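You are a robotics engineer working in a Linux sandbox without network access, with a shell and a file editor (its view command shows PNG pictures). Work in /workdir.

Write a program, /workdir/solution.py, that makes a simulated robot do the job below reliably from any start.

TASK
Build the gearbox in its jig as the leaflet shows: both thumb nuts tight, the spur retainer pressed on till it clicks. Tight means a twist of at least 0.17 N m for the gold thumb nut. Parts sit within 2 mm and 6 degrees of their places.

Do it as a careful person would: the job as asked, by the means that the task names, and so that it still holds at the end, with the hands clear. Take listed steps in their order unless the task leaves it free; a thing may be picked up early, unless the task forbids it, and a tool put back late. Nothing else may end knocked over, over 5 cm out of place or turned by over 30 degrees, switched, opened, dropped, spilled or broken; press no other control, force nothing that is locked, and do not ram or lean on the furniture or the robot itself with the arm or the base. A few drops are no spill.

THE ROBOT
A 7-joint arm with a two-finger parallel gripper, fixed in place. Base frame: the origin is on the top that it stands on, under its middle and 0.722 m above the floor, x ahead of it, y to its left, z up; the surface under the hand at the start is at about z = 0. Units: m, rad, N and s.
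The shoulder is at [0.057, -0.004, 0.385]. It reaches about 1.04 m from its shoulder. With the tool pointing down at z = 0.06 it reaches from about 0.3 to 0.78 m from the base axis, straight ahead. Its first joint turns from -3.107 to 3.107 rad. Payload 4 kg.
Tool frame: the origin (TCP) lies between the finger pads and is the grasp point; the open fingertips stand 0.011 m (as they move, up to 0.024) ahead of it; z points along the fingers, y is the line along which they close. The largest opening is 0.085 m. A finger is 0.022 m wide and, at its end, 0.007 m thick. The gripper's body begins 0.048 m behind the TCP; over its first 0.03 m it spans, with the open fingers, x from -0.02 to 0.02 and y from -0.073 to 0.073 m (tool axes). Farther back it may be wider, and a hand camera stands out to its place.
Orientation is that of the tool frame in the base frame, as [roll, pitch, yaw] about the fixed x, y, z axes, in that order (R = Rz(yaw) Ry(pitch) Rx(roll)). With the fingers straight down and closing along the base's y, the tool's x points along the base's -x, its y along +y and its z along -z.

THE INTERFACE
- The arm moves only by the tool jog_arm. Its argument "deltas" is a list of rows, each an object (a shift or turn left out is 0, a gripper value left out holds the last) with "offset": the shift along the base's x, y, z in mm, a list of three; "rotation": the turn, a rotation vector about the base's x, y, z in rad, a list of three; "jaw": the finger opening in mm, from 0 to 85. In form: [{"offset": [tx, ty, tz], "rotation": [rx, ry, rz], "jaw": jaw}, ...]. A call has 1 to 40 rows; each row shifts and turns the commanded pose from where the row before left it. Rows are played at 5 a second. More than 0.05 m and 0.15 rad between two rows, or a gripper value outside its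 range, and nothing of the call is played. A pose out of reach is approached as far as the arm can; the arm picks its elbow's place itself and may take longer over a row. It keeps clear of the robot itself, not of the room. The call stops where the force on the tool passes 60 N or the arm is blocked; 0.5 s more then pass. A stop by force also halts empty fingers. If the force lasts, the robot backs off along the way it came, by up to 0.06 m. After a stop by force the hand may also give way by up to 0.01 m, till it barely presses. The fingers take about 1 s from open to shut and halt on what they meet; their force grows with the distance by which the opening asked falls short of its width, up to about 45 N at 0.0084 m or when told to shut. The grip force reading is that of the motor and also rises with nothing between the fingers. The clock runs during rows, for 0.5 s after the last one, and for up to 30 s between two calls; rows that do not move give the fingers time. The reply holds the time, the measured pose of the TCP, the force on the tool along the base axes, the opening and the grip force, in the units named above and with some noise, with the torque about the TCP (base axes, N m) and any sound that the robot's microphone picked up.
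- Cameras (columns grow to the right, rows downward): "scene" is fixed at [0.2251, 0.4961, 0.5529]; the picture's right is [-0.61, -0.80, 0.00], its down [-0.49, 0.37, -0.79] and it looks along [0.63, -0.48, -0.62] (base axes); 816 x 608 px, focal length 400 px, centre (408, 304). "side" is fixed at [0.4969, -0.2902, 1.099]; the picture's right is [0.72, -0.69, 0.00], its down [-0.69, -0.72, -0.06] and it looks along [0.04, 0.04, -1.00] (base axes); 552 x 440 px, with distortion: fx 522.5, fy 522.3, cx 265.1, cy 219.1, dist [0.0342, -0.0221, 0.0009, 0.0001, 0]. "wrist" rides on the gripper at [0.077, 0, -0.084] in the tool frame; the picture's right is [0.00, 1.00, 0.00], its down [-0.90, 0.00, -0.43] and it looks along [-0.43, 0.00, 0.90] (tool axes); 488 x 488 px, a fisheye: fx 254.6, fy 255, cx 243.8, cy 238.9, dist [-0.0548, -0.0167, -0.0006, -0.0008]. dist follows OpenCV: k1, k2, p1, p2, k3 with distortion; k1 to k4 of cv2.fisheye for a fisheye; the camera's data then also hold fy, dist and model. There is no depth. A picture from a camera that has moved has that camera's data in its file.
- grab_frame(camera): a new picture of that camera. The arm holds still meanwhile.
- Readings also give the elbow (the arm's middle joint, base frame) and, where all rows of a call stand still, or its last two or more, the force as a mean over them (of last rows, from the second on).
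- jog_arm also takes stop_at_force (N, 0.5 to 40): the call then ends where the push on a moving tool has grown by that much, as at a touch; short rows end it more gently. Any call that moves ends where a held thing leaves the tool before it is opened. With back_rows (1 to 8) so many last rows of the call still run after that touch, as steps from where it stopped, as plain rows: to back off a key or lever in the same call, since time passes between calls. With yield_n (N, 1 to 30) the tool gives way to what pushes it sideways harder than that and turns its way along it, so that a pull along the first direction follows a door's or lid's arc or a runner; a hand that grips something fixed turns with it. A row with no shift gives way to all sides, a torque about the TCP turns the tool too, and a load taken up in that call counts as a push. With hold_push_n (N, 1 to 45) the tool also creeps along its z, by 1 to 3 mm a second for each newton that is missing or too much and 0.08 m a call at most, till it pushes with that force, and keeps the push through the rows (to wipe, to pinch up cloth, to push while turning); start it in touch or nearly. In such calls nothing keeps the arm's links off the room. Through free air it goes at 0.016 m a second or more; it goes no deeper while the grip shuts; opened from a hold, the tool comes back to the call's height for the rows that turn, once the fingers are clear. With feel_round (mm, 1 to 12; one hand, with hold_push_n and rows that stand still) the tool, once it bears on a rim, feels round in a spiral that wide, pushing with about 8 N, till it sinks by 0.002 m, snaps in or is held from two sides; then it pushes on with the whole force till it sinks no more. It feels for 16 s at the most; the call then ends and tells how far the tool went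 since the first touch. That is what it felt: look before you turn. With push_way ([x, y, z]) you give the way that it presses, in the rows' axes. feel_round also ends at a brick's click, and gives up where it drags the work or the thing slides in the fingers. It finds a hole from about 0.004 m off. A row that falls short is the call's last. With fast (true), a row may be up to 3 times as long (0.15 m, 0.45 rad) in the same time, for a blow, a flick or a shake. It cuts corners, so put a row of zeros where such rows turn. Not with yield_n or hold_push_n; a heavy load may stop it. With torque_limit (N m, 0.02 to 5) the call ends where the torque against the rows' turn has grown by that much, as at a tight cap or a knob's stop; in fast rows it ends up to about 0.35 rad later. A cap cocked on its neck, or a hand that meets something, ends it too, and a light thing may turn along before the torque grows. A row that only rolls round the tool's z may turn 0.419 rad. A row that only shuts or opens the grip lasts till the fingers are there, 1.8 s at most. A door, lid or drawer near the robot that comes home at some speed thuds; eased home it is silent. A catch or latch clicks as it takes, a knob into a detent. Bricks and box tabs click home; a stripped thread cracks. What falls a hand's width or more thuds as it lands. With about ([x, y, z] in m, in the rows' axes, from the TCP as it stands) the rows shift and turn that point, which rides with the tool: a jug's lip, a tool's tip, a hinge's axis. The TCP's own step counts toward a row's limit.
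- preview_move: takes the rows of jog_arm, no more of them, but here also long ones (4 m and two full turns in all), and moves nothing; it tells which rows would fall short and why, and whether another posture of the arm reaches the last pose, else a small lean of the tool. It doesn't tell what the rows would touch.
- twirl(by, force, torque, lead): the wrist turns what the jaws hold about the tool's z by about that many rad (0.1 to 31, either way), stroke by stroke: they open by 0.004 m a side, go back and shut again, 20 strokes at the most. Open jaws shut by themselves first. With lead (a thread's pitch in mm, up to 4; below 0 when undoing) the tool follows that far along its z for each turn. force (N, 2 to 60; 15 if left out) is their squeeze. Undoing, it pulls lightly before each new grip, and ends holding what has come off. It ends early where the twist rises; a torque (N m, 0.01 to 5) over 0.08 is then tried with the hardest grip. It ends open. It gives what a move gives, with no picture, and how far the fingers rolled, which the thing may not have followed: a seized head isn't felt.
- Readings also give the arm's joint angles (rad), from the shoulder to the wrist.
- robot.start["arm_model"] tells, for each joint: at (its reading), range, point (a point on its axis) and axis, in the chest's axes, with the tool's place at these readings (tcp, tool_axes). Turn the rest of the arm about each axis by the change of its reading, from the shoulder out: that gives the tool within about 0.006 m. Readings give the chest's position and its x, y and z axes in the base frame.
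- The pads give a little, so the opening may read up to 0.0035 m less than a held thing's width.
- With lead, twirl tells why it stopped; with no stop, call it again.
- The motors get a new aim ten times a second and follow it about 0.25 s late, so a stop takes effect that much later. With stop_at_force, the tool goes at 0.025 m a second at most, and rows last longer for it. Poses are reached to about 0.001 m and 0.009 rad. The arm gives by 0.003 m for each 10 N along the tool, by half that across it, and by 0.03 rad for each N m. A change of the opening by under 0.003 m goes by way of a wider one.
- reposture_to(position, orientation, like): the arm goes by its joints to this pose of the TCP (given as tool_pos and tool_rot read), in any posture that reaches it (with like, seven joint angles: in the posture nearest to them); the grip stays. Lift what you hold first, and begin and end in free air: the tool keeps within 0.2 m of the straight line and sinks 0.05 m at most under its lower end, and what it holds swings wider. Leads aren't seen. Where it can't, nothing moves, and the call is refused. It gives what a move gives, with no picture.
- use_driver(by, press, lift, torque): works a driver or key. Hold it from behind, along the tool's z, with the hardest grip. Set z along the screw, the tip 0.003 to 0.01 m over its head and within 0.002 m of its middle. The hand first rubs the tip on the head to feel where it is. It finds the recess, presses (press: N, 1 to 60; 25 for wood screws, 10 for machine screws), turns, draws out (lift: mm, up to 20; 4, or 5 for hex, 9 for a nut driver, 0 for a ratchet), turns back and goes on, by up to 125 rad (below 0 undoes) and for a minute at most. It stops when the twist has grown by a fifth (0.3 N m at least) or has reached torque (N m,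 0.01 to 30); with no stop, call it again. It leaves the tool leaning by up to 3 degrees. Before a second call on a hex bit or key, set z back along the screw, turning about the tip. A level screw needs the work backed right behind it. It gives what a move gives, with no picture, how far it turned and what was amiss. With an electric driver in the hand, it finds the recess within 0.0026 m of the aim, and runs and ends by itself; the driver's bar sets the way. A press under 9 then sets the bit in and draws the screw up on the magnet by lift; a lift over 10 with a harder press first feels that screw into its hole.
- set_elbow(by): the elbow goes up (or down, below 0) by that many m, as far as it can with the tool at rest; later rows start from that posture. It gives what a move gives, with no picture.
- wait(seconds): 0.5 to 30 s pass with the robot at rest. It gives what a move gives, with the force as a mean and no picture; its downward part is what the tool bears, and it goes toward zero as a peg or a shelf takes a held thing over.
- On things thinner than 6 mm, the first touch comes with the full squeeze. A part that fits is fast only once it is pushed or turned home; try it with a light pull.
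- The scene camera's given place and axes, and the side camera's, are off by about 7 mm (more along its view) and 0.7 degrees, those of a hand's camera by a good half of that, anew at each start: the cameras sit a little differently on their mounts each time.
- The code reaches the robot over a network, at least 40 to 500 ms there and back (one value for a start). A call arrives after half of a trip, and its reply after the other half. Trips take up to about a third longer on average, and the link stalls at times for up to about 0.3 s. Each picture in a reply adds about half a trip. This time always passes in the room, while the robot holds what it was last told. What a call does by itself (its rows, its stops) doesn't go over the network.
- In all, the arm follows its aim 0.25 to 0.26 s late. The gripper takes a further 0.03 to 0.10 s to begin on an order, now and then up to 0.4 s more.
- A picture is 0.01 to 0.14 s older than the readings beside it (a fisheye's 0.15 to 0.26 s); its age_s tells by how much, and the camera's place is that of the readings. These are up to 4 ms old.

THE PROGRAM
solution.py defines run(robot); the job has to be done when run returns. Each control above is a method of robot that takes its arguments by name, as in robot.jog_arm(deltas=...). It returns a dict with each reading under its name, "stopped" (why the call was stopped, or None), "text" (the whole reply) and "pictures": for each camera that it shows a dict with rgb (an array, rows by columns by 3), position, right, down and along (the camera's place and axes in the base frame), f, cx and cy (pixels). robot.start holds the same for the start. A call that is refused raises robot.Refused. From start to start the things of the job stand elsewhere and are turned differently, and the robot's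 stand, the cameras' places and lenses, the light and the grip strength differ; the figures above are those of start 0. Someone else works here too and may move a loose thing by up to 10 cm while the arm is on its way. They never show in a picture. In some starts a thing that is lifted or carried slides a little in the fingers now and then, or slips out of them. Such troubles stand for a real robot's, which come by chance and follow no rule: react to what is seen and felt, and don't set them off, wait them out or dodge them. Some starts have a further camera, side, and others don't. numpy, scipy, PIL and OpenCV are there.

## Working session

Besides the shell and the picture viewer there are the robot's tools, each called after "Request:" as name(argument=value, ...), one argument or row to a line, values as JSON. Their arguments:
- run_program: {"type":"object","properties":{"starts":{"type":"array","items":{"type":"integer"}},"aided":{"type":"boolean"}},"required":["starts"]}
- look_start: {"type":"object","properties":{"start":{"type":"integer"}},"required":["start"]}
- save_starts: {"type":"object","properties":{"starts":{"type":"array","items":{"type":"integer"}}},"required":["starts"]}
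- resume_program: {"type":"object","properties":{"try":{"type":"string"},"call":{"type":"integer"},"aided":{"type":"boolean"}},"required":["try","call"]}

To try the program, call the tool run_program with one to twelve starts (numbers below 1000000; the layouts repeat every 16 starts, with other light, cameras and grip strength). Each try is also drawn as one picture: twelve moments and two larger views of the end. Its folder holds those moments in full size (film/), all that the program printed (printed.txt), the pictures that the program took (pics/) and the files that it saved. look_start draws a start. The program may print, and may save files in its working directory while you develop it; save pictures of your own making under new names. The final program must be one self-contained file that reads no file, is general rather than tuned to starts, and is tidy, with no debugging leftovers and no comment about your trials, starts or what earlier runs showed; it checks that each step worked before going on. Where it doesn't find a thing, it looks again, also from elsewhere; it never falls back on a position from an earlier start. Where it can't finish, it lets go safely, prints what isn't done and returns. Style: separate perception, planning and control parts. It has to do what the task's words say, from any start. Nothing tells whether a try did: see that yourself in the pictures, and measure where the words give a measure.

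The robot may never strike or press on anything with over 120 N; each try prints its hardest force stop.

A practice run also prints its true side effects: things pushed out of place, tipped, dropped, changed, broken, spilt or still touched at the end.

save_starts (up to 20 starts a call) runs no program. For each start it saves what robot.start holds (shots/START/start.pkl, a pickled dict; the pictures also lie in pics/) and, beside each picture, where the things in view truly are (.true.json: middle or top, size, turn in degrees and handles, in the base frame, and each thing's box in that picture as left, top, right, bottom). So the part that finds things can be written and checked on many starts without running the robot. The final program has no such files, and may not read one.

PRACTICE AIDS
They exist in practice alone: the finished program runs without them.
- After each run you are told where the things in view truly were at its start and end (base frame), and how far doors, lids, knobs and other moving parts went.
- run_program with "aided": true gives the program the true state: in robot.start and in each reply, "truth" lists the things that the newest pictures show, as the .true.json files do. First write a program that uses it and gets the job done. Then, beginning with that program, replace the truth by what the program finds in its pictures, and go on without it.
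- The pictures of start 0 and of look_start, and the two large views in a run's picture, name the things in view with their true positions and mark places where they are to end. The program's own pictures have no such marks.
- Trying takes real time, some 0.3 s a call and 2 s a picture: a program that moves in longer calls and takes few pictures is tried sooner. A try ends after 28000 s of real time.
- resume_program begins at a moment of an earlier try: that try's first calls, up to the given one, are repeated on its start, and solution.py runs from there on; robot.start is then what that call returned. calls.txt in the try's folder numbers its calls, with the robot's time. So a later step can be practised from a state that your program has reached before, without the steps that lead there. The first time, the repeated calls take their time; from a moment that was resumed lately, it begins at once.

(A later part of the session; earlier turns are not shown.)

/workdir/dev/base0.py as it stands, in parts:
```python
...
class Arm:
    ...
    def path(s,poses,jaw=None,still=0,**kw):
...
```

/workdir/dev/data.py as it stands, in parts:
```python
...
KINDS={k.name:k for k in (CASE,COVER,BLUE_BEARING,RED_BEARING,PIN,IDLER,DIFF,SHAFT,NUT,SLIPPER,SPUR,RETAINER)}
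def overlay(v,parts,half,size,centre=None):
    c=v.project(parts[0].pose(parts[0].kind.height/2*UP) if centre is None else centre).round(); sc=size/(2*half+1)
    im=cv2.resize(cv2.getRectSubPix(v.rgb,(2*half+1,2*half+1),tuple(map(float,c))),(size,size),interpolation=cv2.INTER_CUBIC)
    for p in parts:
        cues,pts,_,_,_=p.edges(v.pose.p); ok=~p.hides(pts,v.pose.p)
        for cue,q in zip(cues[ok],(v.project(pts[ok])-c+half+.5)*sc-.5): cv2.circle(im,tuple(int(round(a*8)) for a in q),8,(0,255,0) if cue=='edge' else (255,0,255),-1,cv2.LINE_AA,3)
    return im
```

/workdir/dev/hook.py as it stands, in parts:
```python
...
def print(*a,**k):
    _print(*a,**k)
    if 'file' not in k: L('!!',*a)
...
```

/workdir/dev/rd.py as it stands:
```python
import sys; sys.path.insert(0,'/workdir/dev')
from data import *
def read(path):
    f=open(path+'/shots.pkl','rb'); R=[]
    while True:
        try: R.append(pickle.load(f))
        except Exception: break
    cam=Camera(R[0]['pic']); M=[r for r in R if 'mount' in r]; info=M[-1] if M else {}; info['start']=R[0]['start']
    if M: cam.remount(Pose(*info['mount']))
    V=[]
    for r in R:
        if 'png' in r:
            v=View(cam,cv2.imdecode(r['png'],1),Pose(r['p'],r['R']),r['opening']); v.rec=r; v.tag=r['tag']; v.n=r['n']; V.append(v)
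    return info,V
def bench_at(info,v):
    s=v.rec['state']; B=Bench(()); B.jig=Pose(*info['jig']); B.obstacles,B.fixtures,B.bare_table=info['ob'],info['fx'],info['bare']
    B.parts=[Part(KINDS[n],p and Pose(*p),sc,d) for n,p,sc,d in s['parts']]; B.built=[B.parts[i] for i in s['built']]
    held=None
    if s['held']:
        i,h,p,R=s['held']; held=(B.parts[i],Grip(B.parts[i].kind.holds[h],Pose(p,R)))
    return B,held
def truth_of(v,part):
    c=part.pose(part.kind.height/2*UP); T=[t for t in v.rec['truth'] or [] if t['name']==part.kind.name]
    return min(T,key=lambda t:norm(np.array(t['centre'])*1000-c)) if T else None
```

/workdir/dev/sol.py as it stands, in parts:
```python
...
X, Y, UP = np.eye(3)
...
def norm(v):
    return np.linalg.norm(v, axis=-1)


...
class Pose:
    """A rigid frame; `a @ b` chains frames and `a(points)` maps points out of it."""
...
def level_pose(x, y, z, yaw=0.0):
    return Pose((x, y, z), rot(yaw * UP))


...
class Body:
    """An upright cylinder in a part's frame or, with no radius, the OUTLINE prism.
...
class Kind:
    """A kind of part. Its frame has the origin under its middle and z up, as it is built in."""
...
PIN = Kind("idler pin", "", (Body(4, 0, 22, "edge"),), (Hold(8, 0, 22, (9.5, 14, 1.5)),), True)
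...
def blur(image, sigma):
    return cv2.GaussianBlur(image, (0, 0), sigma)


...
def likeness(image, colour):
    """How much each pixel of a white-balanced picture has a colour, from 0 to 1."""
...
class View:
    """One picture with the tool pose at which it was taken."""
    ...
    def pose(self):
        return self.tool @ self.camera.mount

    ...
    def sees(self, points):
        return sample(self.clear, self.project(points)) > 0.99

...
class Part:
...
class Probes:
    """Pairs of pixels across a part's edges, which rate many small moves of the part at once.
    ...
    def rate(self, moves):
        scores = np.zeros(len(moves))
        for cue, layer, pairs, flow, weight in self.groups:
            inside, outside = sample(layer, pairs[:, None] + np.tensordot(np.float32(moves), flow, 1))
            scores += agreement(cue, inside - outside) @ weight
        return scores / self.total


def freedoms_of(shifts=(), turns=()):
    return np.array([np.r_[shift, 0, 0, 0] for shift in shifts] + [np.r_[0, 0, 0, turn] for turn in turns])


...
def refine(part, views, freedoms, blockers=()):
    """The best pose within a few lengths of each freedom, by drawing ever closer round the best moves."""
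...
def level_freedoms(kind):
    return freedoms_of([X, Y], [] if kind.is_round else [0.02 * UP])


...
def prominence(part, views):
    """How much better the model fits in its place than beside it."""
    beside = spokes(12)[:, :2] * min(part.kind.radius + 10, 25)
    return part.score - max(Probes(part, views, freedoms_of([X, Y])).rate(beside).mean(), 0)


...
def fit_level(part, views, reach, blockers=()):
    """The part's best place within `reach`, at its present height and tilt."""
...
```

```bash
cd /workdir && cut -c1-210 runs/014_start3/log.txt | sed -n 1,260p
```

```text
  91.6 mapped jig [ 244.9 -540.7   12. ] -90.1 bare 0 cpu 9
 137.7  inspect #21 differential gear True guess [ 307.1 -594.8   15.4] 0.00 | differential gear s0.47 at [ 310.5 -594.7   21.8] tilt 24 ERR [-0.5  0.3  0.8] ttilt 24
 150.1  inspect #23 gearbox case True guess [  78.  -648.1    4.5] 0.00 | gearbox case s0.40 at [  79.  -648.3   25.5] tilt 0 ERR [ 0.  -0.3 -0.5] ttilt 0 dyaw -0.4
 164.1  inspect #25 idler pin True guess [ 350.6 -536.8   11. ] 0.00 | idler pin s0.41 at [ 352.1 -536.6   11. ] tilt 0 ERR [1.1 0.4 0. ] ttilt 0
 164.1 mapped jig [ 244.9 -540.7   12. ] -90.1 bare 524 cpu 55
 164.1 ===== 0 gearbox case call 80 cpu 55
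 164.1  plan direct True w 16 lean 0 tip 10.2 q [-1.5  1.2  0.   1.  -0.   0.9 -1.1]
 175.2   refit #26 confirm True gearbox case s0.43 at [  79.1 -648.5   25.5] tilt 0 ERR [ 0.1 -0.5 -0.5] ttilt 0 dyaw -0.4
 185.0   creep True [-0.9 -0.4  0.5] F [0.1 0.2 0.2]
 186.6   grasp True 16 16.0 22.3 F [-0.1  0.1  0.3]
 192.8   held #27 d [ 0.2  0.  -0. ] s0.45  [-0.1 -0.1 -0.3] ttilt 0 dyaw 0.1 | prior  [-0.1  0.1 -0.3] ttilt 0 dyaw -0.1
 203.9   touch [ 0.4 -1.2  3.1] F [-0.4 -0.4 -1.7]
 208.1   refit #28 seat True gearbox case s0.47 at [ 245.2 -541.6   37.5] tilt 0 ERR [-0.8  0.4 -0.5] ttilt 0 dyaw -0.0
 208.1 ===== 1 large blue bearing call 107 cpu 58
 213.1   refit #29 measure_hosts True gearbox case s0.40 at [ 245.5 -541.4   37.5] tilt 0 ERR [-0.5  0.6 -0.5] ttilt 0 dyaw 0.5
 213.1  plan direct True w 28 lean 0 tip 3.6 q [-1.3  1.6  0.   0.2 -0.   1.4  0.2]
 224.6   refit #30 confirm False gold thumb nut s0.00 at [ 195.7 -694.     6. ] tilt 0 ERR [-3.3  1.   0. ] ttilt 0
 224.6   refit #30 confirm True large blue bearing s0.63 at [ 256.  -713.8    4. ] tilt 0 ERR [0.  0.2 0. ] ttilt 0
 232.2   grasp True 28 27.6 22.8 F [0.1 0.  0.2]
 240.4   held #31 d [0. 0. 0.] s0.52  [-0.1 -0.2  0. ] ttilt 0 | prior  [-0.1 -0.2  0. ] ttilt 0
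 250.6   touch [ 0.1 -0.1  3.1] F [-1.5  1.3  4.5]
 255.3   refit #32 seat True large blue bearing s0.66 at [ 246.1 -574.5   25. ] tilt 0 ERR [0.1 0.5 0. ] ttilt 0
 255.3 ===== 2 small red bearing call 135 cpu 62
 259.8   refit #33 measure_hosts True gearbox case s0.41 at [ 245.5 -541.5   37.5] tilt 0 ERR [-0.5  0.5 -0.5] ttilt 0 dyaw 0.2
 259.8  plan direct True w 22 lean 0 tip 3.6 q [-1.   1.   0.   1.6 -0.   0.5  0.3]
 267.0   refit #34 confirm False small red bearing s0.10 at [ 331. -361.    4.] tilt 0 ERR [ 2. -1.  0.] ttilt 0
 267.0   refit #34 confirm True small red bearing s0.61 at [ 339.7 -433.7    4. ] tilt 0 ERR [ 0.7  0.3 -0. ] ttilt 0
 278.3   grasp True 22 21.6 23.0 F [ 0.  -0.1  0.1]
 282.7   held #35 d [0. 0. 0.] s0.44  [ 0.2 -0.6 -0.2] ttilt 0 | prior  [ 0.2 -0.6 -0.2] ttilt 0
 293.2   touch [0.4 0.3 3.6] F [-0.2  0.5  0.8]
 297.4   refit #36 seat True small red bearing s0.68 at [ 245.9 -507.1   25. ] tilt 0 ERR [-0.1 -0.1  0. ] ttilt 0
 297.4 ===== 3 idler pin call 165 cpu 64
 303.1   refit #37 measure_hosts True gearbox case s0.32 at [ 245.6 -541.5   37.5] tilt 0 ERR [-0.4 -0.5 -0.5] ttilt 0 dyaw 0.1
 303.1  plan direct True w 8 lean 0 tip 9.5 q [-1.1  1.1  0.   1.2 -0.   0.8  0.3]
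 308.6   refit #38 confirm True idler pin s0.48 at [ 354.6 -540.1   11. ] tilt 0 ERR [ 3.6 -3.1 -0. ] ttilt 0
 318.2   creep True [ 0.1  1.1 -0.8] F [ 0.5 -0.5 -0.2]
 319.8   grasp True 8 7.5 23.0 F [ 0.  -0.1 -0.2]
 319.8   SLID jog_arm t 321.5 [-4.9  0.1 -0.1] tilt 1 open 7.5
 324.4   held #39 d [0. 0. 0.] s0.08  [ 3.7 -3.  -0.2] ttilt 0 | prior  [ 3.7 -3.  -0.2] ttilt 0
 332.6   creep True [ 0.7 -0.5  0.6] F [-0.2  0.5 -0.5]
 334.5   touch [ 0.1 -0.7 10.6] F [ 0.5 -0.3  0.2]
 334.5   >> jog_arm the tool went since the first touch: [0.0022, -0.002, -0.0084] / stopped in row 10: it sank and bears again, or is held from two sides F [1.4, 0.8, 1.8]
 340.0   press 12 {'feel_round': 3} [ 247.3 -537.    53.4] F [-0.1  1.1  7.4] open 7.5
 342.5   touch [ 0.2 -0.2  2.1] F [-0.9 -0.2  5.4]
 347.3   refit #40 seat True idler pin s0.70 at [ 249.8 -538.4   32. ] tilt 0 ERR [ 5.8 -4.4  0. ] ttilt 0
 347.3 ===== 4 idler gear call 198 cpu 66
 350.8   refit #41 measure_hosts True gearbox case s0.24 at [ 244.1 -540.5   37.5] tilt 0 ERR [ 0.1  0.5 -0.5] ttilt 0 dyaw 0.3
 350.8  plan direct True w 31 lean 10 tip 2.0 q [-1.3  1.4  0.   0.5 -0.2  1.1  1.2]
 360.2   refit #42 confirm True idler gear s0.61 at [ 312.4 -692.3    6. ] tilt 0 ERR [ 0.4 -0.3  0. ] ttilt 0
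 369.8   grasp True 31 30.7 22.4 F [0.1 0.1 0.5]
 377.6   held #43 d [0. 0. 0.] s0.47  [ 0.2 -0.  -0. ] ttilt 0 | prior  [ 0.2 -0.  -0. ] ttilt 0
 387.9   touch [-0.3  0.2  3.2] F [-0.1  0.   0.1]
 392.2   refit #44 seat True idler gear s0.55 at [ 244.7 -533.2   35. ] tilt 0 ERR [ 0.7 -0.2  0. ] ttilt 0
 392.2 ===== 5 differential gear call 227 cpu 69
 398.3   refit #45 measure_hosts True large blue bearing s0.70 at [ 244.1 -573.8   25. ] tilt 0 ERR [0.1 0.2 0. ] ttilt 0
 398.3  plan direct False w 12 lean 0 tip 24.0 q [-1.   1.4  0.   0.5  0.4  1.4  1.8]
 406.2   refit #46 confirm True differential gear s0.41 at [ 311.7 -594.8   21.8] tilt 24 ERR [0.7 0.2 0.8] ttilt 24
 416.5   grasp True 12 12.0 23.4 F [ 0.1 -0.2  0. ]
 425.7   held #47 d [ 1. -0.  0.] s0.59  [0.4 0.4 0.1] ttilt 1 | prior  [-0.1 -0.5  0.1] ttilt 1
 431.2   touch [0.2 0.8 8.5] F [0.6 0.8 0.6]
 451.0  inspect #49 differential gear True guess [ 245.5 -359.9   14. ] 0.00 | differential gear s0.60 at [ 245.3 -360.5   21. ] tilt 0 ERR [ 0.3 -0.5  0. ] ttilt 0
 458.9   refit #50 measure_hosts True large blue bearing s0.61 at [ 243.9 -573.1   25. ] tilt 0 ERR [-0.1  0.9  0. ] ttilt 0
 458.9  plan direct True w 12 lean 0 tip 24.0 q [-1.1  0.9  0.   2.  -0.   0.3 -2.1]
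 467.1   refit #51 confirm True differential gear s0.63 at [ 245.2 -360.5   21. ] tilt 0 ERR [ 0.2 -0.5  0. ] ttilt 0
 478.0   grasp True 12 11.9 22.8 F [ 0.  -0.1 -0.1]
 485.3   held #52 d [ 1.7  0.  -0. ] s0.47  [-1.8 -0.3 -0.2] ttilt 0 | prior  [-0.1 -0.3 -0.2] ttilt 0
 496.1   touch [ 0.1 -1.2  3. ] F [0.1 0.8 0.2]
 500.4   refit #53 seat True differential gear s0.40 at [ 244.4 -574.4   42. ] tilt 0 ERR [-0.6 -0.4  0. ] ttilt 0
 500.4 ===== 6 top shaft call 289 cpu 72
 505.4   refit #54 measure_hosts True small red bearing s0.64 at [ 245.1 -506.9   25. ] tilt 0 ERR [0.1 0.1 0. ] ttilt 0
 505.4  plan direct True w 8 lean 30 tip 35.0 q [-1.3  1.4  0.   0.6  0.2  0.6 -0.3]
 515.2   refit #55 confirm True top shaft s0.65 at [ 274.2 -838.5   31. ] tilt 0 ERR [0.2 0.5 0. ] ttilt 0
 523.6   grasp True 8 7.9 23.0 F [-0.1 -0.2  0.4]
 525.2   SLID reposture_to t 530.4 [-2.   0.3  2.5] tilt 1 open 7.3
 533.4   held #56 d [0. 0. 0.] s0.12  [ 0.3 -0.3  2.9] ttilt 0 | prior  [ 0.3 -0.3  2.9] ttilt 0
 544.3   touch [ 0.4 -0.4  6.1] F [ 0.6 -0.4  0.3]
 544.3   >> jog_arm the tool went since the first touch: [0.0009, 0.0017, -0.0011] F [-4.4, -2.6, 7.3]
 561.7   press 12 {'feel_round': 3} [ 242.8 -495.8   84.8] F [-0.6  0.6  7.4] open 8.1
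 564.4   touch [-0.3  0.2  5. ] F [-0.9 -0.2  1.2]
 564.4   >> jog_arm the tool went since the first touch: [0.0005, 0.0009, -0.0009] F [-4.6, -3.3, 7.1]
 564.4   SLID jog_arm t 581.8 [ 0.2  0.1 -2.1] tilt 1 open 8.1
 581.8   press 12 {'feel_round': 3} [ 243.1 -495.1   83.9] F [-1.7 -0.4  7.3] open 8.1
 584.6   touch [-0.1  0.   4.1] F [0.7 0.1 0.5]
 588.9   refit #57 seat True top shaft s0.52 at [ 245.6 -505.7   52. ] tilt 0 ERR [-0.4  0.3  0. ] ttilt 0
 588.9 ===== 7 gearbox cover call 324 cpu 74
 596.3   refit #58 measure_hosts True gearbox case s0.36 at [ 246.1 -542.6   37.5] tilt 0 ERR [ 0.1 -2.6 -0.5] ttilt 0 dyaw 0.4
 596.3  plan direct True w 59 lean 0 tip 5.0 q [-1.   0.9  0.   2.3 -0.  -0.  -2. ]
 610.0   refit #59 confirm True gearbox cover s0.54 at [ 259.5 -263.4   15.5] tilt 0 ERR [-0.5 -0.4 -0.5] ttilt 0 dyaw -0.6
 619.8   creep True [-0.7  1.  -0.7] F [-0.6  0.4 -0.6]
 621.3   grasp True 59 58.9 23.1 F [-0.2 -0.2  0.3]
 632.0   held #60 d [-0.5  0.  -0. ] s0.32  [0.  0.1 0.3] ttilt 0 dyaw 0.5 | prior  [ 0.  -0.4  0.3] ttilt 0 dyaw 0.5
 644.1   touch [ 0.2 -0.4 44.9] F [ 0.1 -0.7 -0.5]
 644.1   >> jog_arm the tool went since the first touch: [-0.0002, 0.002, -0.0425] / stopped in row 10: it sank and bears again, or is held from two sides F [0.3, 0.1, 0.2]
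 650.1   press 12 {'feel_round': 3} [ 246.4 -573.    44.1] F [-0.8  0.5  3.6] open 58.9
 652.5   touch [0.1 0.  2.5] F [-0.6  2.1  2.6]
 657.2   refit #61 seat True gearbox cover s0.49 at [ 246.6 -541.5   36.5] tilt 0 ERR [ 0.6 -0.5 -0.5] ttilt 0 dyaw 0.1
 657.2 ===== 8 gold thumb nut call 359 cpu 76
 666.3   refit #62 measure_hosts True gearbox cover s0.41 at [ 246.5 -541.2   36.5] tilt 0 ERR [ 0.5 -0.2 -0.5] ttilt 0 dyaw -0.4
 666.3  plan direct True w 22 lean 0 tip 3.0 q [-1.4  1.   0.   1.7 -0.   0.5 -1.4]
 674.2   refit #63 confirm True gold thumb nut s0.65 at [ 156.3 -491.5    6. ] tilt 0 ERR [ 0.3 -0.5  0. ] ttilt 0
 685.0   grasp True 22 22.1 22.5 F [-0.1  0.2  0.1]
 691.9   held #64 d [0. 0. 0.] s0.66  [-0.  -0.1  0. ] ttilt 0 | prior  [-0.  -0.1  0. ] ttilt 0
 700.5   touch [-0.4 -0.  16.1] F [ 0.1 -0.8  0.4]
 700.5   >> jog_arm the tool went since the first touch: [-0.0033, 0.0011, -0.0022] / stopped in row 10: it sank and bears again, or is held from two sides F [0.1, 0.2, 0.7]
 700.5   SLID jog_arm t 712.0 [-0.1  0.6 -2.3] tilt 0 open 22.1
 712.0   press 12 {'feel_round': 3} [ 243.4 -616.8   78.9] F [-1.2  0.3  7.2] open 22.1
 714.9   touch [ 0.  -0.6  6.8] F [ 0.6  0.6 -0.5]
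 719.2   refit #65 seat True gold thumb nut s0.67 at [ 244.4 -617.2   57.8] tilt 0 ERR [ 1.4  0.8 -2.2] ttilt 0
 727.9   >> twirl fingers rolled: 14.835 / strokes: 6 F [0.0, -1.1, 0.4]
 796.9   >> twirl fingers rolled: 14.835 / strokes: 6 F [-0.6, 0.4, -0.1]
 864.5   >> twirl fingers rolled: 8.762 / strokes: 7 / stopped: the twist at the wrist rose to the torque asked for F [0.2, 0.3, -0.4]
 928.4 ===== 9 gold thumb nut call 407 cpu 77
 933.5   refit #66 measure_hosts True gearbox cover s0.42 at [ 244.5 -541.1   36.5] tilt 0 ERR [-0.5 -0.1 -0.5] ttilt 0 dyaw -0.4
 933.5  plan direct True w 22 lean 0 tip 3.0 q [-1.4  1.4  0.   0.5 -0.   1.2 -0.9]
 940.5   refit #67 confirm True gold thumb nut s0.65 at [ 199.6 -694.9    6. ] tilt 0 ERR [0.6 0.1 0. ] ttilt 0
 951.1   grasp True 22 21.5 22.6 F [-0.2 -0.1  1.2]
 959.3   held #68 d [0. 0. 0.] s0.69  [-0.1 -0.2 -0.2] ttilt 0 | prior  [-0.1 -0.2 -0.2] ttilt 0
 967.4   creep True [-0.8  0.4  0.6] F [ 0.2  0.5 -0.4]
 970.0   touch [0.2 0.7 8.8] F [0.6 0.6 0.2]
 974.2   refit #69 seat True gold thumb nut s0.60 at [ 245.3 -463.8   59.8] tilt 0 ERR [ 0.3  0.2 -0.2] ttilt 0
 985.2   >> twirl fingers rolled: 15.01 / strokes: 6 F [0.4, 0.2, 0.3]
1054.5   >> twirl fingers rolled: 15.184 / strokes: 6 F [0.0, -0.4, -0.2]
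1122.0   >> twirl fingers rolled: 12.427 / strokes: 9 F [-0.1, 0.4, -0.2]
1209.8   >> twirl fingers rolled: 7.051 / strokes: 8 / stopped: the twist at the wrist rose to the torque asked for F [0.6, -0.4, -0.3]
1283.0 ===== 10 large blue bearing call 457 cpu 80
1288.2   refit #70 measure_hosts True differential gear s0.81 at [ 244.6 -573.3   42. ] tilt 0 ERR [0.6 0.7 0. ] ttilt 0
1288.2   refit #70 measure_hosts True gearbox cover s0.46 at [ 244.9 -540.3   36.5] tilt 0 ERR [0.9 0.7 0.5] ttilt 0 dyaw -0.0
1288.2  plan direct True w 28 lean 0 tip 3.6 q [-1.4  0.9  0.   2.1 -0.   0.1  1.2]
1294.7   refit #71 confirm False spur retainer s0.00 at [  91.5 -308.8    7. ] tilt 0 ERR [-4.5 -1.8  0. ] ttilt 0
1294.7   refit #71 confirm True large blue bearing s0.54 at [ 120.1 -361.8    4. ] tilt 0 ERR [ 0.1  0.2 -0. ] ttilt 0
1305.6   grasp True 28 27.6 22.7 F [-0.1  0.3  0.1]
1313.3   held #72 d [0. 0. 0.] s0.46  [-0.2  0.2 -0.2] ttilt 0 | prior  [-0.2  0.2 -0.2] ttilt 0
1324.4   touch [-0.4 -0.1  3.6] F [-0.7  0.   0.9]
1328.6   refit #73 seat True large blue bearing s0.67 at [ 244.4 -573.3   52. ] tilt 0 ERR [0.4 0.7 0. ] ttilt 0
1328.6 ===== 11 small red bearing call 488 cpu 81
1333.9   refit #74 measure_hosts True top shaft s0.49 at [ 246.2 -506.6   52. ] tilt 0 ERR [ 1.2 -0.6  0. ] ttilt 0
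1333.9   refit #74 measure_hosts True gearbox cover s0.49 at [ 244.2 -542.1   36.5] tilt 0 ERR [ 0.2 -1.1  0.5] ttilt 0 dyaw 0.1
1333.9  plan direct True w 22 lean 0 tip 3.6 q [-0.9  0.9  0.   1.8 -0.   0.4  0.2]
1341.5   refit #75 confirm True small red bearing s0.63 at [ 329.8 -360.1    4. ] tilt 0 ERR [ 0.8 -0.1  0. ] ttilt 0
1350.5   creep True [ 0.6  0.8 -0.2] F [ 0.5 -0.3 -0.2]
1352.1   grasp True 22 21.9 22.9 F [-0.1  0.1  0. ]
1358.3   held #76 d [0. 0. 0.] s0.31  [ 0.6 -0.6 -0.2] ttilt 0 | prior  [ 0.6 -0.6 -0.2] ttilt 0
1369.6   touch [ 0.  -0.4  5.5] F [-0.2  0.1  0.1]
1369.6   >> jog_arm the tool went since the first touch: [-0.0018, -0.0013, -0.001] / stopped in row 10: it sank and bears again, or is held from two sides F [-0.2, 0.5, -0.1]
1382.0   press 12 {'feel_round': 3} [ 244.1 -508.5   76.3] F [-1.1  0.4  7.9] open 21.9
1384.9   touch [0.5 0.7 3.7] F [0.2 0.  1.5]
1389.1   refit #77 seat True small red bearing s0.59 at [ 244.5 -508.1   52. ] tilt 0 ERR [ 0.5 -0.1  0. ] ttilt 0
1389.1 ===== 12 slipper plate call 522 cpu 83
1393.2   refit #78 measure_hosts True small red bearing s0.61 at [ 244.5 -508.    52. ] tilt 0 ERR [0.5 0.  0. ] ttilt 0
1393.2  plan direct True w 38 lean 0 tip 1.5 q [-1.6  0.9  0.   1.9 -0.   0.3  0.9]
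1398.3   refit #79 confirm True slipper plate s0.60 at [  62.1 -429.2    4. ] tilt 0 ERR [0.1 0.8 0. ] ttilt 0
1409.2   grasp True 38 37.8 22.5 F [-0.1  0.2  0.3]
1415.9   held #80 d [-1. -0.  0.] s0.47  [-0.9  0.7 -0.4] ttilt 0 | prior  [-0.3 -0.1 -0.4] ttilt 0
1428.1   touch [-0.4  0.3  3. ] F [-0.1  0.5 -0.8]
1432.4   refit #81 seat True slipper plate s0.40 at [ 244.1 -509.2   60. ] tilt 0 ERR [-0.9 -0.2  0. ] ttilt 0
1432.4 ===== 13 yellow spur gear call 552 cpu 85
1438.0   refit #82 measure_hosts True slipper plate s0.42 at [ 245.1 -507.3   60. ] tilt 0 ERR [0.1 1.7 0. ] ttilt 0
1438.0  plan direct True w 53 lean 20 tip 1.5 q [-1.5  1.4  0.   0.6 -0.1  0.8  0.3]
1446.9   refit #83 confirm True yellow spur gear s0.70 at [ 176.3 -791.3    4. ] tilt 0 ERR [ 0.3 -0.3  0. ] ttilt 0
1458.1   grasp True 53 51.8 22.4 F [-0.1 -0.1 -0.2]
1465.3   held #84 d [-0.9 -0.  -0.3] s0.70  [ 0.2 -0.   0.1] ttilt 1 | prior  [ 0.6 -1.   0.1] ttilt 1
1473.6   creep True [-0.7 -0.5  0.6] F [ 1.2 -0.4 -0.9]
1477.0   touch [0.6 0.  2.9] F [ 0.  -0.3  0.9]
1481.3   refit #85 seat True yellow spur gear s0.56 at [ 245.9 -507.5   68. ] tilt 0 ERR [0.9 0.5 0. ] ttilt 0
1481.3 ===== 14 spur retainer call 582 cpu 88
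1485.4   refit #86 measure_hosts True yellow spur gear s0.64 at [ 245.7 -507.7   68. ] tilt 0 ERR [0.7 0.3 0. ] ttilt 0
1485.4  plan direct True w 16.5 lean 0 tip 3.0 q [-1.5  0.9  0.   2.3 -0.  -0.1  0.2]
1490.9   refit #87 confirm True spur retainer s0.56 at [  95.8 -307.1    7. ] tilt 0 ERR [-0.2 -0.1  0. ] ttilt 0
1501.6   grasp True 16.5 16.5 22.7 F [ 0.  -0.1  0.1]
1508.9   held #88 d [0.5 0.  0. ] s0.37  [-0.2 -1.2 -0.3] ttilt 0 | prior  [-0.3 -0.7 -0.3] ttilt 0
1517.0   >> jog_arm heard: snap F [0.5, -0.5, 0.0]
1519.9   touch [-0.6 -0.4  3.1] F [ 0.5 -0.5  0. ]
1522.7   press 10 {} [ 245.3 -507.5   99. ] F [-1.3  0.7  9.2] open 16.5
1522.7   SLID jog_arm t 1525.5 [-0.8 -0.1 -3. ] tilt 1 open 16.4
1525.5   press 15 {} [ 246.  -508.2   96. ] F [-1.5  1.1 13.7] open 16.4
1528.3   press 20 {} [ 246.2 -508.4   96. ] F [-2.1  2.8 19.4] open 16.4
1531.1   press 25 {} [ 246.3 -508.7   95.9] F [-2.8  4.8 24.6] open 16.4
1533.9   press 35 {} [ 246.6 -509.2   95.8] F [-3.   7.4 34. ] open 16.4
1536.7   press 45 {} [ 246.8 -509.5   95.7] F [-4.7  9.9 44.3] open 16.4
1542.8   refit #89 seat True spur retainer s0.39 at [ 245.9 -508.1   79. ] tilt 0 ERR [ 0.9 -1.1  0. ] ttilt 0
1555.7   touch [ 0.4 -0.6 10.9] F [ 0.2  0.1 -0.2]
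1558.5   press 10 {} [ 246.2 -509.7  109.7] F [-0.3  1.4  9.2] open 0.0
1561.3   press 15 {} [ 246.4 -509.9  109.6] F [-0.6  1.9 14.5] open 0.0
1564.0   press 20 {} [ 246.5 -510.9  109.7] F [-1.1  3.4 19.6] open 0.0
1566.8   press 25 {} [ 246.7 -511.1  109.6] F [-1.8  4.6 24.7] open 0.0
1569.5   press 35 {} [ 247.  -511.3  109.5] F [-3.   7.6 34.2] open 0.0
1572.4   press 45 {} [ 247.3 -511.3  109.4] F [-4.3 10.7 44.2] open 0.0
1574.9 !! The gearbox is built.
1576.3 end cpu 89
```

```bash
cd /workdir && cat > tmp/t30.py <<'E'
import sys; sys.path.insert(0,'/workdir/dev')
from rd import *
ims=[]
for s in (0,1,2,3,5,6,7,9,10,11,13,14):
    info,V=read(f'runs/014_start{s}')
    for v in V:
        st=v.rec['state']
        if len(st['built'])==3 and 'confirm' in v.tag:
            B,h=bench_at(info,v); p=[q for q in B.parts if q.kind is PIN][0]
            ims.append(overlay(v,[],30,240,p.middle)); ims.append(overlay(v,[p],30,240))
            print(s,v.n,v.tag,Probes(p,[v],freedoms_of([X])).rate(np.zeros((1,1))),refine(p,[v],0.5*level_freedoms(PIN)).score,fit_level(p,[v],6).score)
            break
cv2.imwrite('tmp/a.png',cv2.cvtColor(np.vstack([np.hstack(ims[i:i+6]) for i in range(0,24,6)]),cv2.COLOR_RGB2BGR))
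E
python3 tmp/t30.py
```

```text
0 35 confirm<fetch<bring<build_in<run<run<<mo [0.25] 0.4810584339604722 0.5200859235064528
1 35 confirm<fetch<bring<build_in<run<run<<mo [0.56] 0.6303926385101027 0.6309066789766739
2 36 confirm<fetch<bring<build_in<run<run<<mo [0.52] 0.5170762079996105 0.5155983699340393
3 38 confirm<fetch<bring<build_in<run<run<<mo [0.4] 0.49020245448933997 0.4803760104702805
5 35 confirm<fetch<bring<build_in<run<run<<mo [0.49] 0.4964666699815117 0.4960341398563456
6 35 confirm<fetch<bring<build_in<run<run<<mo [0.42] 0.5142486291666609 0.5133115329477501
7 36 confirm<fetch<bring<build_in<run<run<<mo [0.46] 0.4802644694495112 0.47938061930248055
9 35 confirm<fetch<bring<build_in<run<run<<mo [0.53] 0.5410472021523304 0.5408106016068771
10 60 confirm<fetch<bring<build_in<run<run<<mo [0.4] 0.43847131087841007 0.46341810787142473
11 87 confirm<fetch<bring<build_in<run<run<<mo [0.38] 0.503212472080717 0.524475293634089
13 36 confirm<fetch<bring<build_in<run<run<<mo [0.43] 0.4611290751210185 0.45281365430867176
14 39 confirm<fetch<bring<build_in<run<run<<mo [0.43] 0.4517189151838003 0.4521151451714638
```

View /workdir/tmp/a.png

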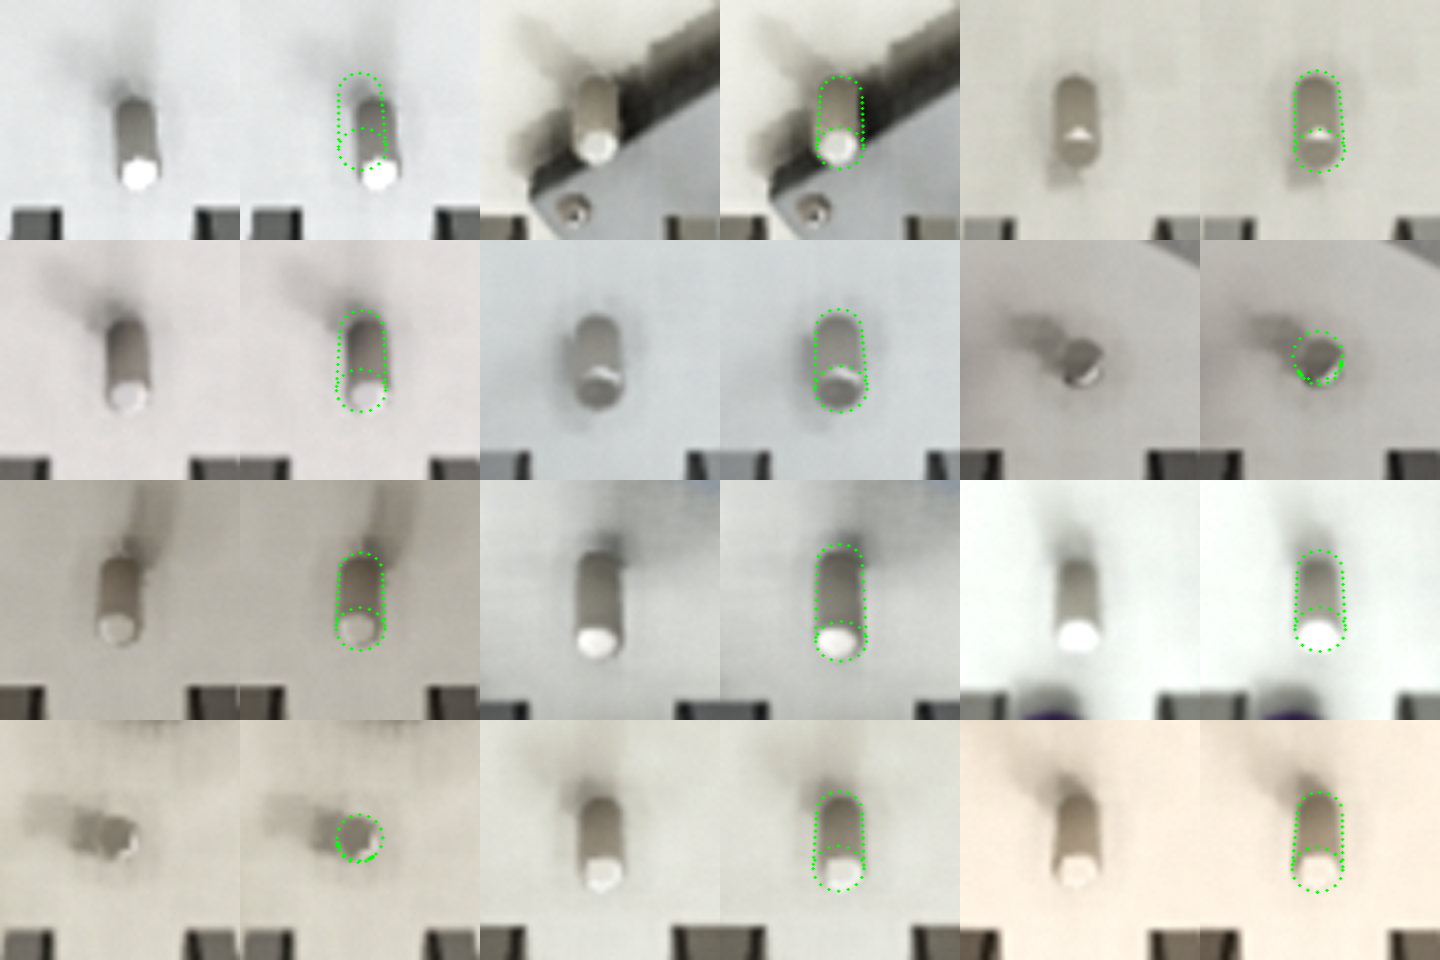

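```bash
cd /workdir && cat > tmp/t31.py <<'E'
import sys; sys.path.insert(0,'/workdir/dev')
from rd import *
import sol
H=PIN.holds
K={'old':PIN,
 'cham':Kind('p','',(Body(3.8,.6,21.4,'edge'),),H),
 'dark':Kind('p','',(Body(3.8,.6,21.4,'dark'),),H),
 'side+top':Kind('p','',(Body(3.8,.6,21.2,'grey'),Body(3.4,22,22,'edge')),H),
 'side+top2':Kind('p','',(Body(3.8,.6,21.2,'grey'),Body(3.4,22,22,'edge',weight=2)),H),
 'side+light':Kind('p','',(Body(3.8,.6,21.2,'edge'),Body(3.3,22,22,'light',weight=.3)),H),
}
oc=sol.contours
def contours(body,eye):
    for i,(cue,*r) in enumerate(oc(body,eye)):
        if cue=='grey':
            if i==0: continue
            cue='dark'
        yield (cue,*r)
sol.contours=contours
E={k:[] for k in K}
for s in (0,1,2,3,5,6,7,9,10,11,13,14):
    info,V=read(f'runs/014_start{s}')
    for v in V:
        st=v.rec['state']
        T=[t for t in v.rec['truth'] or [] if t['name']=='idler pin']
        if len(st['built'])>4 or not T or T[0]['tilt']>2 or v.n<20: continue
        c=np.array(T[0]['centre'])*1000
        if norm(v.pose.p-c)>200 or not v.sees(np.array([c+11*UP,c-11*UP])).all(): continue
        where='held' if c[2]>40 else 'case' if c[2]>20 else 'table'
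        if st['held'] and where!='held' or len(st['built'])==4 and 'seat' in v.tag: continue
        for k,kind in K.items():
            f=fit_level(Part(kind,Pose(c-11*UP)),[v],6); E[k].append((where,norm(f.pose.p+11*UP-c),f.score))
for k in K:
    for w in ('table','case','held'):
        e=np.array([x[1:] for x in E[k] if x[0]==w]); print('%-10s %-6s'%(k,w),len(e),'med %.2f'%np.median(e[:,0]),'>1.5:',(e[:,0]>1.5).sum(),'>3:',(e[:,0]>3).sum(),'score',np.percentile(e[:,1],[0,10,50]))
E
python3 tmp/t31.py
```

```text
old        table  65 med 0.71 >1.5: 23 >3: 11 score [0.37 0.41 0.48]
old        case   28 med 1.64 >1.5: 15 >3: 9 score [0.4  0.47 0.6 ]
old        held   14 med 1.35 >1.5: 5 >3: 2 score [0.22 0.27 0.36]
cham       table  65 med 0.67 >1.5: 23 >3: 11 score [0.39 0.42 0.49]
cham       case   28 med 1.48 >1.5: 13 >3: 9 score [0.43 0.47 0.61]
cham       held   14 med 0.92 >1.5: 1 >3: 1 score [0.27 0.29 0.38]
dark       table  65 med 2.15 >1.5: 44 >3: 26 score [0.21 0.29 0.42]
dark       case   28 med 6.53 >1.5: 28 >3: 20 score [0.32 0.34 0.44]
dark       held   14 med 4.60 >1.5: 12 >3: 8 score [-0.11  0.18  0.43]
side+top   table  65 med 0.83 >1.5: 12 >3: 5 score [0.34 0.4  0.5 ]
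side+top   case   28 med 1.58 >1.5: 15 >3: 6 score [0.34 0.42 0.58]
side+top   held   14 med 0.89 >1.5: 2 >3: 0 score [0.28 0.29 0.38]
side+top2  table  65 med 0.83 >1.5: 15 >3: 10 score [0.37 0.4  0.49]
side+top2  case   28 med 1.60 >1.5: 16 >3: 7 score [0.36 0.41 0.54]
side+top2  held   14 med 0.86 >1.5: 2 >3: 0 score [0.32 0.33 0.41]
side+light table  65 med 0.78 >1.5: 20 >3: 11 score [0.21 0.25 0.34]
side+light case   28 med 0.80 >1.5: 5 >3: 2 score [0.29 0.36 0.48]
side+light held   14 med 1.45 >1.5: 7 >3: 4 score [0.23 0.28 0.41]
```

```bash
cd /workdir && cat > tmp/t32.py <<'E'
import sys; sys.path.insert(0,'/workdir/dev')
from rd import *
import sol
H=PIN.holds
K={'cham':Kind('p','',(Body(3.8,.6,21.4,'edge'),),H),
 'side+top':Kind('p','',(Body(3.8,.6,21.2,'grey'),Body(3.4,22,22,'edge')),H),
}
oc=sol.contours
def contours(body,eye):
    for i,(cue,*r) in enumerate(oc(body,eye)):
        if cue=='grey':
            if i==0: continue
            cue='dark'
        yield (cue,*r)
sol.contours=contours
cases=[]
for s in (0,1,2,3,5,6,7,9,10,11,13,14):
    info,V=read(f'runs/014_start{s}')
    for v in V:
        st=v.rec['state']
        T=[t for t in v.rec['truth'] or [] if t['name']=='idler pin']
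        if len(st['built'])>4 or not T or T[0]['tilt']>2 or v.n<20: continue
        c=np.array(T[0]['centre'])*1000
        if norm(v.pose.p-c)>200 or not v.sees(np.array([c+11*UP,c-11*UP])).all(): continue
        where='held' if c[2]>40 else 'case' if c[2]>20 else 'table'
        if st['held'] and where!='held' or len(st['built'])==4 and 'seat' in v.tag: continue
        cases.append((v,c,where))
for sig,share,gain in ((2.5,0,1),(2.5,0,.5),(2.5,1,1),(2.5,1,1.8),(4,1,1),(1.8,1,1.8)):
  View.layer=lambda s,c: gain*(blur(s.shade,.6)-share*blur(s.shade,sig))
  for k,kind in K.items():
    E=[]
    for v,c,where in cases:
        f=fit_level(Part(kind,Pose(c-11*UP)),[v],6); E.append((where,norm(f.pose.p+11*UP-c),f.score))
    o='%s %-9s'%((sig,share,gain),k)
    for w in ('table','case','held'):
        e=np.array([x[1:] for x in E if x[0]==w]); o+=' | %s %d med %.2f >1.5:%d >3:%d s %s'%(w,len(e),np.median(e[:,0]),(e[:,0]>1.5).sum(),(e[:,0]>3).sum(),np.percentile(e[:,1],[0,50]))
    print(o)
E
python3 tmp/t32.py
```

```text
(2.5, 0, 1) cham      | table 65 med 0.67 >1.5:23 >3:11 s [0.39 0.49] | case 28 med 1.48 >1.5:13 >3:9 s [0.43 0.61] | held 14 med 0.92 >1.5:1 >3:1 s [0.27 0.38]
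(2.5, 0, 1) side+top  | table 65 med 0.83 >1.5:12 >3:5 s [0.34 0.5 ] | case 28 med 1.58 >1.5:15 >3:6 s [0.34 0.58] | held 14 med 0.89 >1.5:2 >3:0 s [0.28 0.38]
(2.5, 0, 0.5) cham      | table 65 med 0.69 >1.5:20 >3:7 s [0.26 0.34] | case 28 med 1.51 >1.5:14 >3:9 s [0.28 0.46] | held 14 med 0.92 >1.5:1 >3:1 s [0.21 0.33]
(2.5, 0, 0.5) side+top  | table 65 med 0.76 >1.5:14 >3:6 s [0.24 0.35] | case 28 med 1.64 >1.5:16 >3:6 s [0.24 0.44] | held 14 med 0.85 >1.5:2 >3:0 s [0.22 0.32]
(2.5, 1, 1) cham      | table 65 med 0.56 >1.5:2 >3:0 s [0.24 0.38] | case 28 med 1.40 >1.5:13 >3:9 s [0.32 0.51] | held 14 med 1.08 >1.5:4 >3:4 s [0.28 0.35]
(2.5, 1, 1) side+top  | table 65 med 0.63 >1.5:13 >3:3 s [0.24 0.37] | case 28 med 1.45 >1.5:11 >3:1 s [0.23 0.45] | held 14 med 0.81 >1.5:4 >3:2 s [0.25 0.34]
(2.5, 1, 1.8) cham      | table 65 med 0.55 >1.5:3 >3:1 s [0.35 0.51] | case 28 med 1.28 >1.5:12 >3:8 s [0.45 0.64] | held 14 med 1.04 >1.5:5 >3:4 s [0.33 0.41]
(2.5, 1, 1.8) side+top  | table 65 med 0.64 >1.5:12 >3:2 s [0.32 0.49] | case 28 med 1.41 >1.5:12 >3:2 s [0.32 0.57] | held 14 med 0.86 >1.5:5 >3:1 s [0.27 0.37]
(4, 1, 1) cham      | table 65 med 0.65 >1.5:8 >3:2 s [0.3  0.43] | case 28 med 1.43 >1.5:14 >3:9 s [0.38 0.57] | held 14 med 0.81 >1.5:2 >3:2 s [0.16 0.38]
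(4, 1, 1) side+top  | table 65 med 0.70 >1.5:15 >3:8 s [0.29 0.42] | case 28 med 1.47 >1.5:14 >3:2 s [0.3  0.52] | held 14 med 0.78 >1.5:2 >3:0 s [0.25 0.36]
(1.8, 1, 1.8) cham      | table 65 med 0.56 >1.5:2 >3:1 s [0.29 0.45] | case 28 med 0.99 >1.5:10 >3:8 s [0.36 0.58] | held 14 med 1.31 >1.5:5 >3:4 s [0.28 0.38]
(1.8, 1, 1.8) side+top  | table 65 med 0.63 >1.5:12 >3:2 s [0.26 0.43] | case 28 med 1.42 >1.5:12 >3:2 s [0.25 0.49] | held 14 med 1.00 >1.5:4 >3:2 s [0.25 0.38]
```

```bash
cd /workdir && cat > tmp/t33.py <<'E'
import sys; sys.path.insert(0,'/workdir/dev')
from rd import *
import sol, collections
rng=np.random.default_rng(0)
cases=collections.defaultdict(list)
for s in (0,1,2,3,5,6,7,9,10,11,13,14):
    info,V=read(f'runs/014_start{s}')
    for v in V[20:]:
        for t in v.rec['truth'] or []:
            k=KINDS.get(t['name'])
            if not k or t['tilt']>2: continue
            c=np.array(t['centre'])*1000; foot=c-k.height/2*UP
            if abs(foot[2])>1.2 or norm(v.pose.p-c)>200+k.radius/2 or v.sees(k.cloud+foot).mean()<.85: continue
            cases[k].append((v,level_pose(*c[:2],0,np.radians(t['yaw']))))
for k,C in cases.items():
  C=[C[i] for i in rng.permutation(len(C))[:70]]
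  o='%-18s %d'%(k.name,len(C))
  if k is PIN: k=Kind('p','',(Body(3.8,.6,21.4,'edge'),),PIN.holds)
  for sig,share,gain in ((2.5,0,1),(2.5,1,1.8),(2.5,.85,1.6)):
    View.layer=lambda s,c: blur(likeness(s.balanced,c),.6) if c else gain*(blur(s.shade,.6)-share*blur(s.shade,sig))
    e=[]
    for v,pose in C:
        f=fit_level(Part(k,pose),[v],6); e.append((norm(f.pose.p-pose.p),f.score,prominence(f,[v])))
    e=np.array(e); o+=' | med %.2f >1.5:%2d >3:%2d s %s p %s'%(np.median(e[:,0]),(e[:,0]>1.5).sum(),(e[:,0]>3).sum(),np.percentile(e[:,1],[0,50]),np.percentile(e[:,2],[0,50]))
  print(o,flush=True)
E
python3 tmp/t33.py
```

```text
top shaft          70 | med 0.66 >1.5:14 >3:10 s [0.33 0.43] p [0.25 0.39] | med 0.77 >1.5: 8 >3: 3 s [0.31 0.45] p [0.25 0.4 ] | med 0.76 >1.5: 8 >3: 3 s [0.31 0.45] p [0.26 0.4 ]
differential gear  40 | med 0.76 >1.5: 8 >3: 5 s [0.3  0.55] p [0.21 0.43] | med 0.65 >1.5: 9 >3: 4 s [0.29 0.54] p [0.19 0.41] | med 0.67 >1.5: 9 >3: 4 s [0.29 0.54] p [0.2  0.42]
small red bearing  70 | med 0.50 >1.5: 0 >3: 0 s [0.28 0.6 ] p [0.26 0.58] | med 0.51 >1.5: 0 >3: 0 s [0.29 0.6 ] p [0.28 0.57] | med 0.51 >1.5: 0 >3: 0 s [0.29 0.61] p [0.27 0.58]
idler pin          70 | med 0.58 >1.5:18 >3:10 s [0.39 0.49] p [0.29 0.4 ] | med 0.55 >1.5: 5 >3: 1 s [0.39 0.5 ] p [0.28 0.42] | med 0.55 >1.5: 5 >3: 1 s [0.39 0.49] p [0.29 0.43]
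yellow spur gear   48 | med 0.57 >1.5: 1 >3: 0 s [0.33 0.63] p [0.33 0.63] | med 0.58 >1.5: 1 >3: 0 s [0.33 0.63] p [0.33 0.63] | med 0.56 >1.5: 1 >3: 0 s [0.33 0.63] p [0.33 0.63]
slipper plate      59 | med 0.57 >1.5: 0 >3: 0 s [0.41 0.55] p [0.38 0.55] | med 0.57 >1.5: 1 >3: 0 s [0.4  0.56] p [0.37 0.55] | med 0.56 >1.5: 1 >3: 0 s [0.4  0.56] p [0.37 0.54]
large blue bearing 53 | med 0.49 >1.5: 0 >3: 0 s [0.25 0.61] p [0.23 0.6 ] | med 0.48 >1.5: 0 >3: 0 s [0.25 0.6 ] p [0.24 0.58] | med 0.48 >1.5: 0 >3: 0 s [0.25 0.61] p [0.23 0.59]
idler gear         52 | med 0.60 >1.5: 0 >3: 0 s [0.51 0.6 ] p [0.49 0.59] | med 0.74 >1.5: 0 >3: 0 s [0.42 0.54] p [0.42 0.52] | med 0.69 >1.5: 0 >3: 0 s [0.45 0.56] p [0.45 0.55]
gearbox cover      21 | med 0.68 >1.5: 0 >3: 0 s [0.42 0.58] p [0.4  0.52] | med 0.60 >1.5: 0 >3: 0 s [0.42 0.61] p [0.39 0.54] | med 0.60 >1.5: 0 >3: 0 s [0.41 0.6 ] p [0.38 0.54]
spur retainer      61 | med 0.52 >1.5: 0 >3: 0 s [0.27 0.53] p [0.27 0.53] | med 0.52 >1.5: 0 >3: 0 s [0.27 0.53] p [0.27 0.53] | med 0.52 >1.5: 0 >3: 0 s [0.27 0.53] p [0.27 0.53]
gold thumb nut     70 | med 0.47 >1.5: 0 >3: 0 s [0.42 0.68] p [0.42 0.68] | med 0.47 >1.5: 0 >3: 0 s [0.44 0.68] p [0.43 0.68] | med 0.47 >1.5: 0 >3: 0 s [0.43 0.68] p [0.43 0.68]
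gearbox case       27 | med 1.13 >1.5:12 >3:11 s [0.12 0.33] p [0.05 0.29] | med 1.19 >1.5:11 >3:10 s [0.15 0.41] p [0.08 0.37] | med 1.18 >1.5:11 >3:10 s [0.13 0.4 ] p [0.08 0.36]
```

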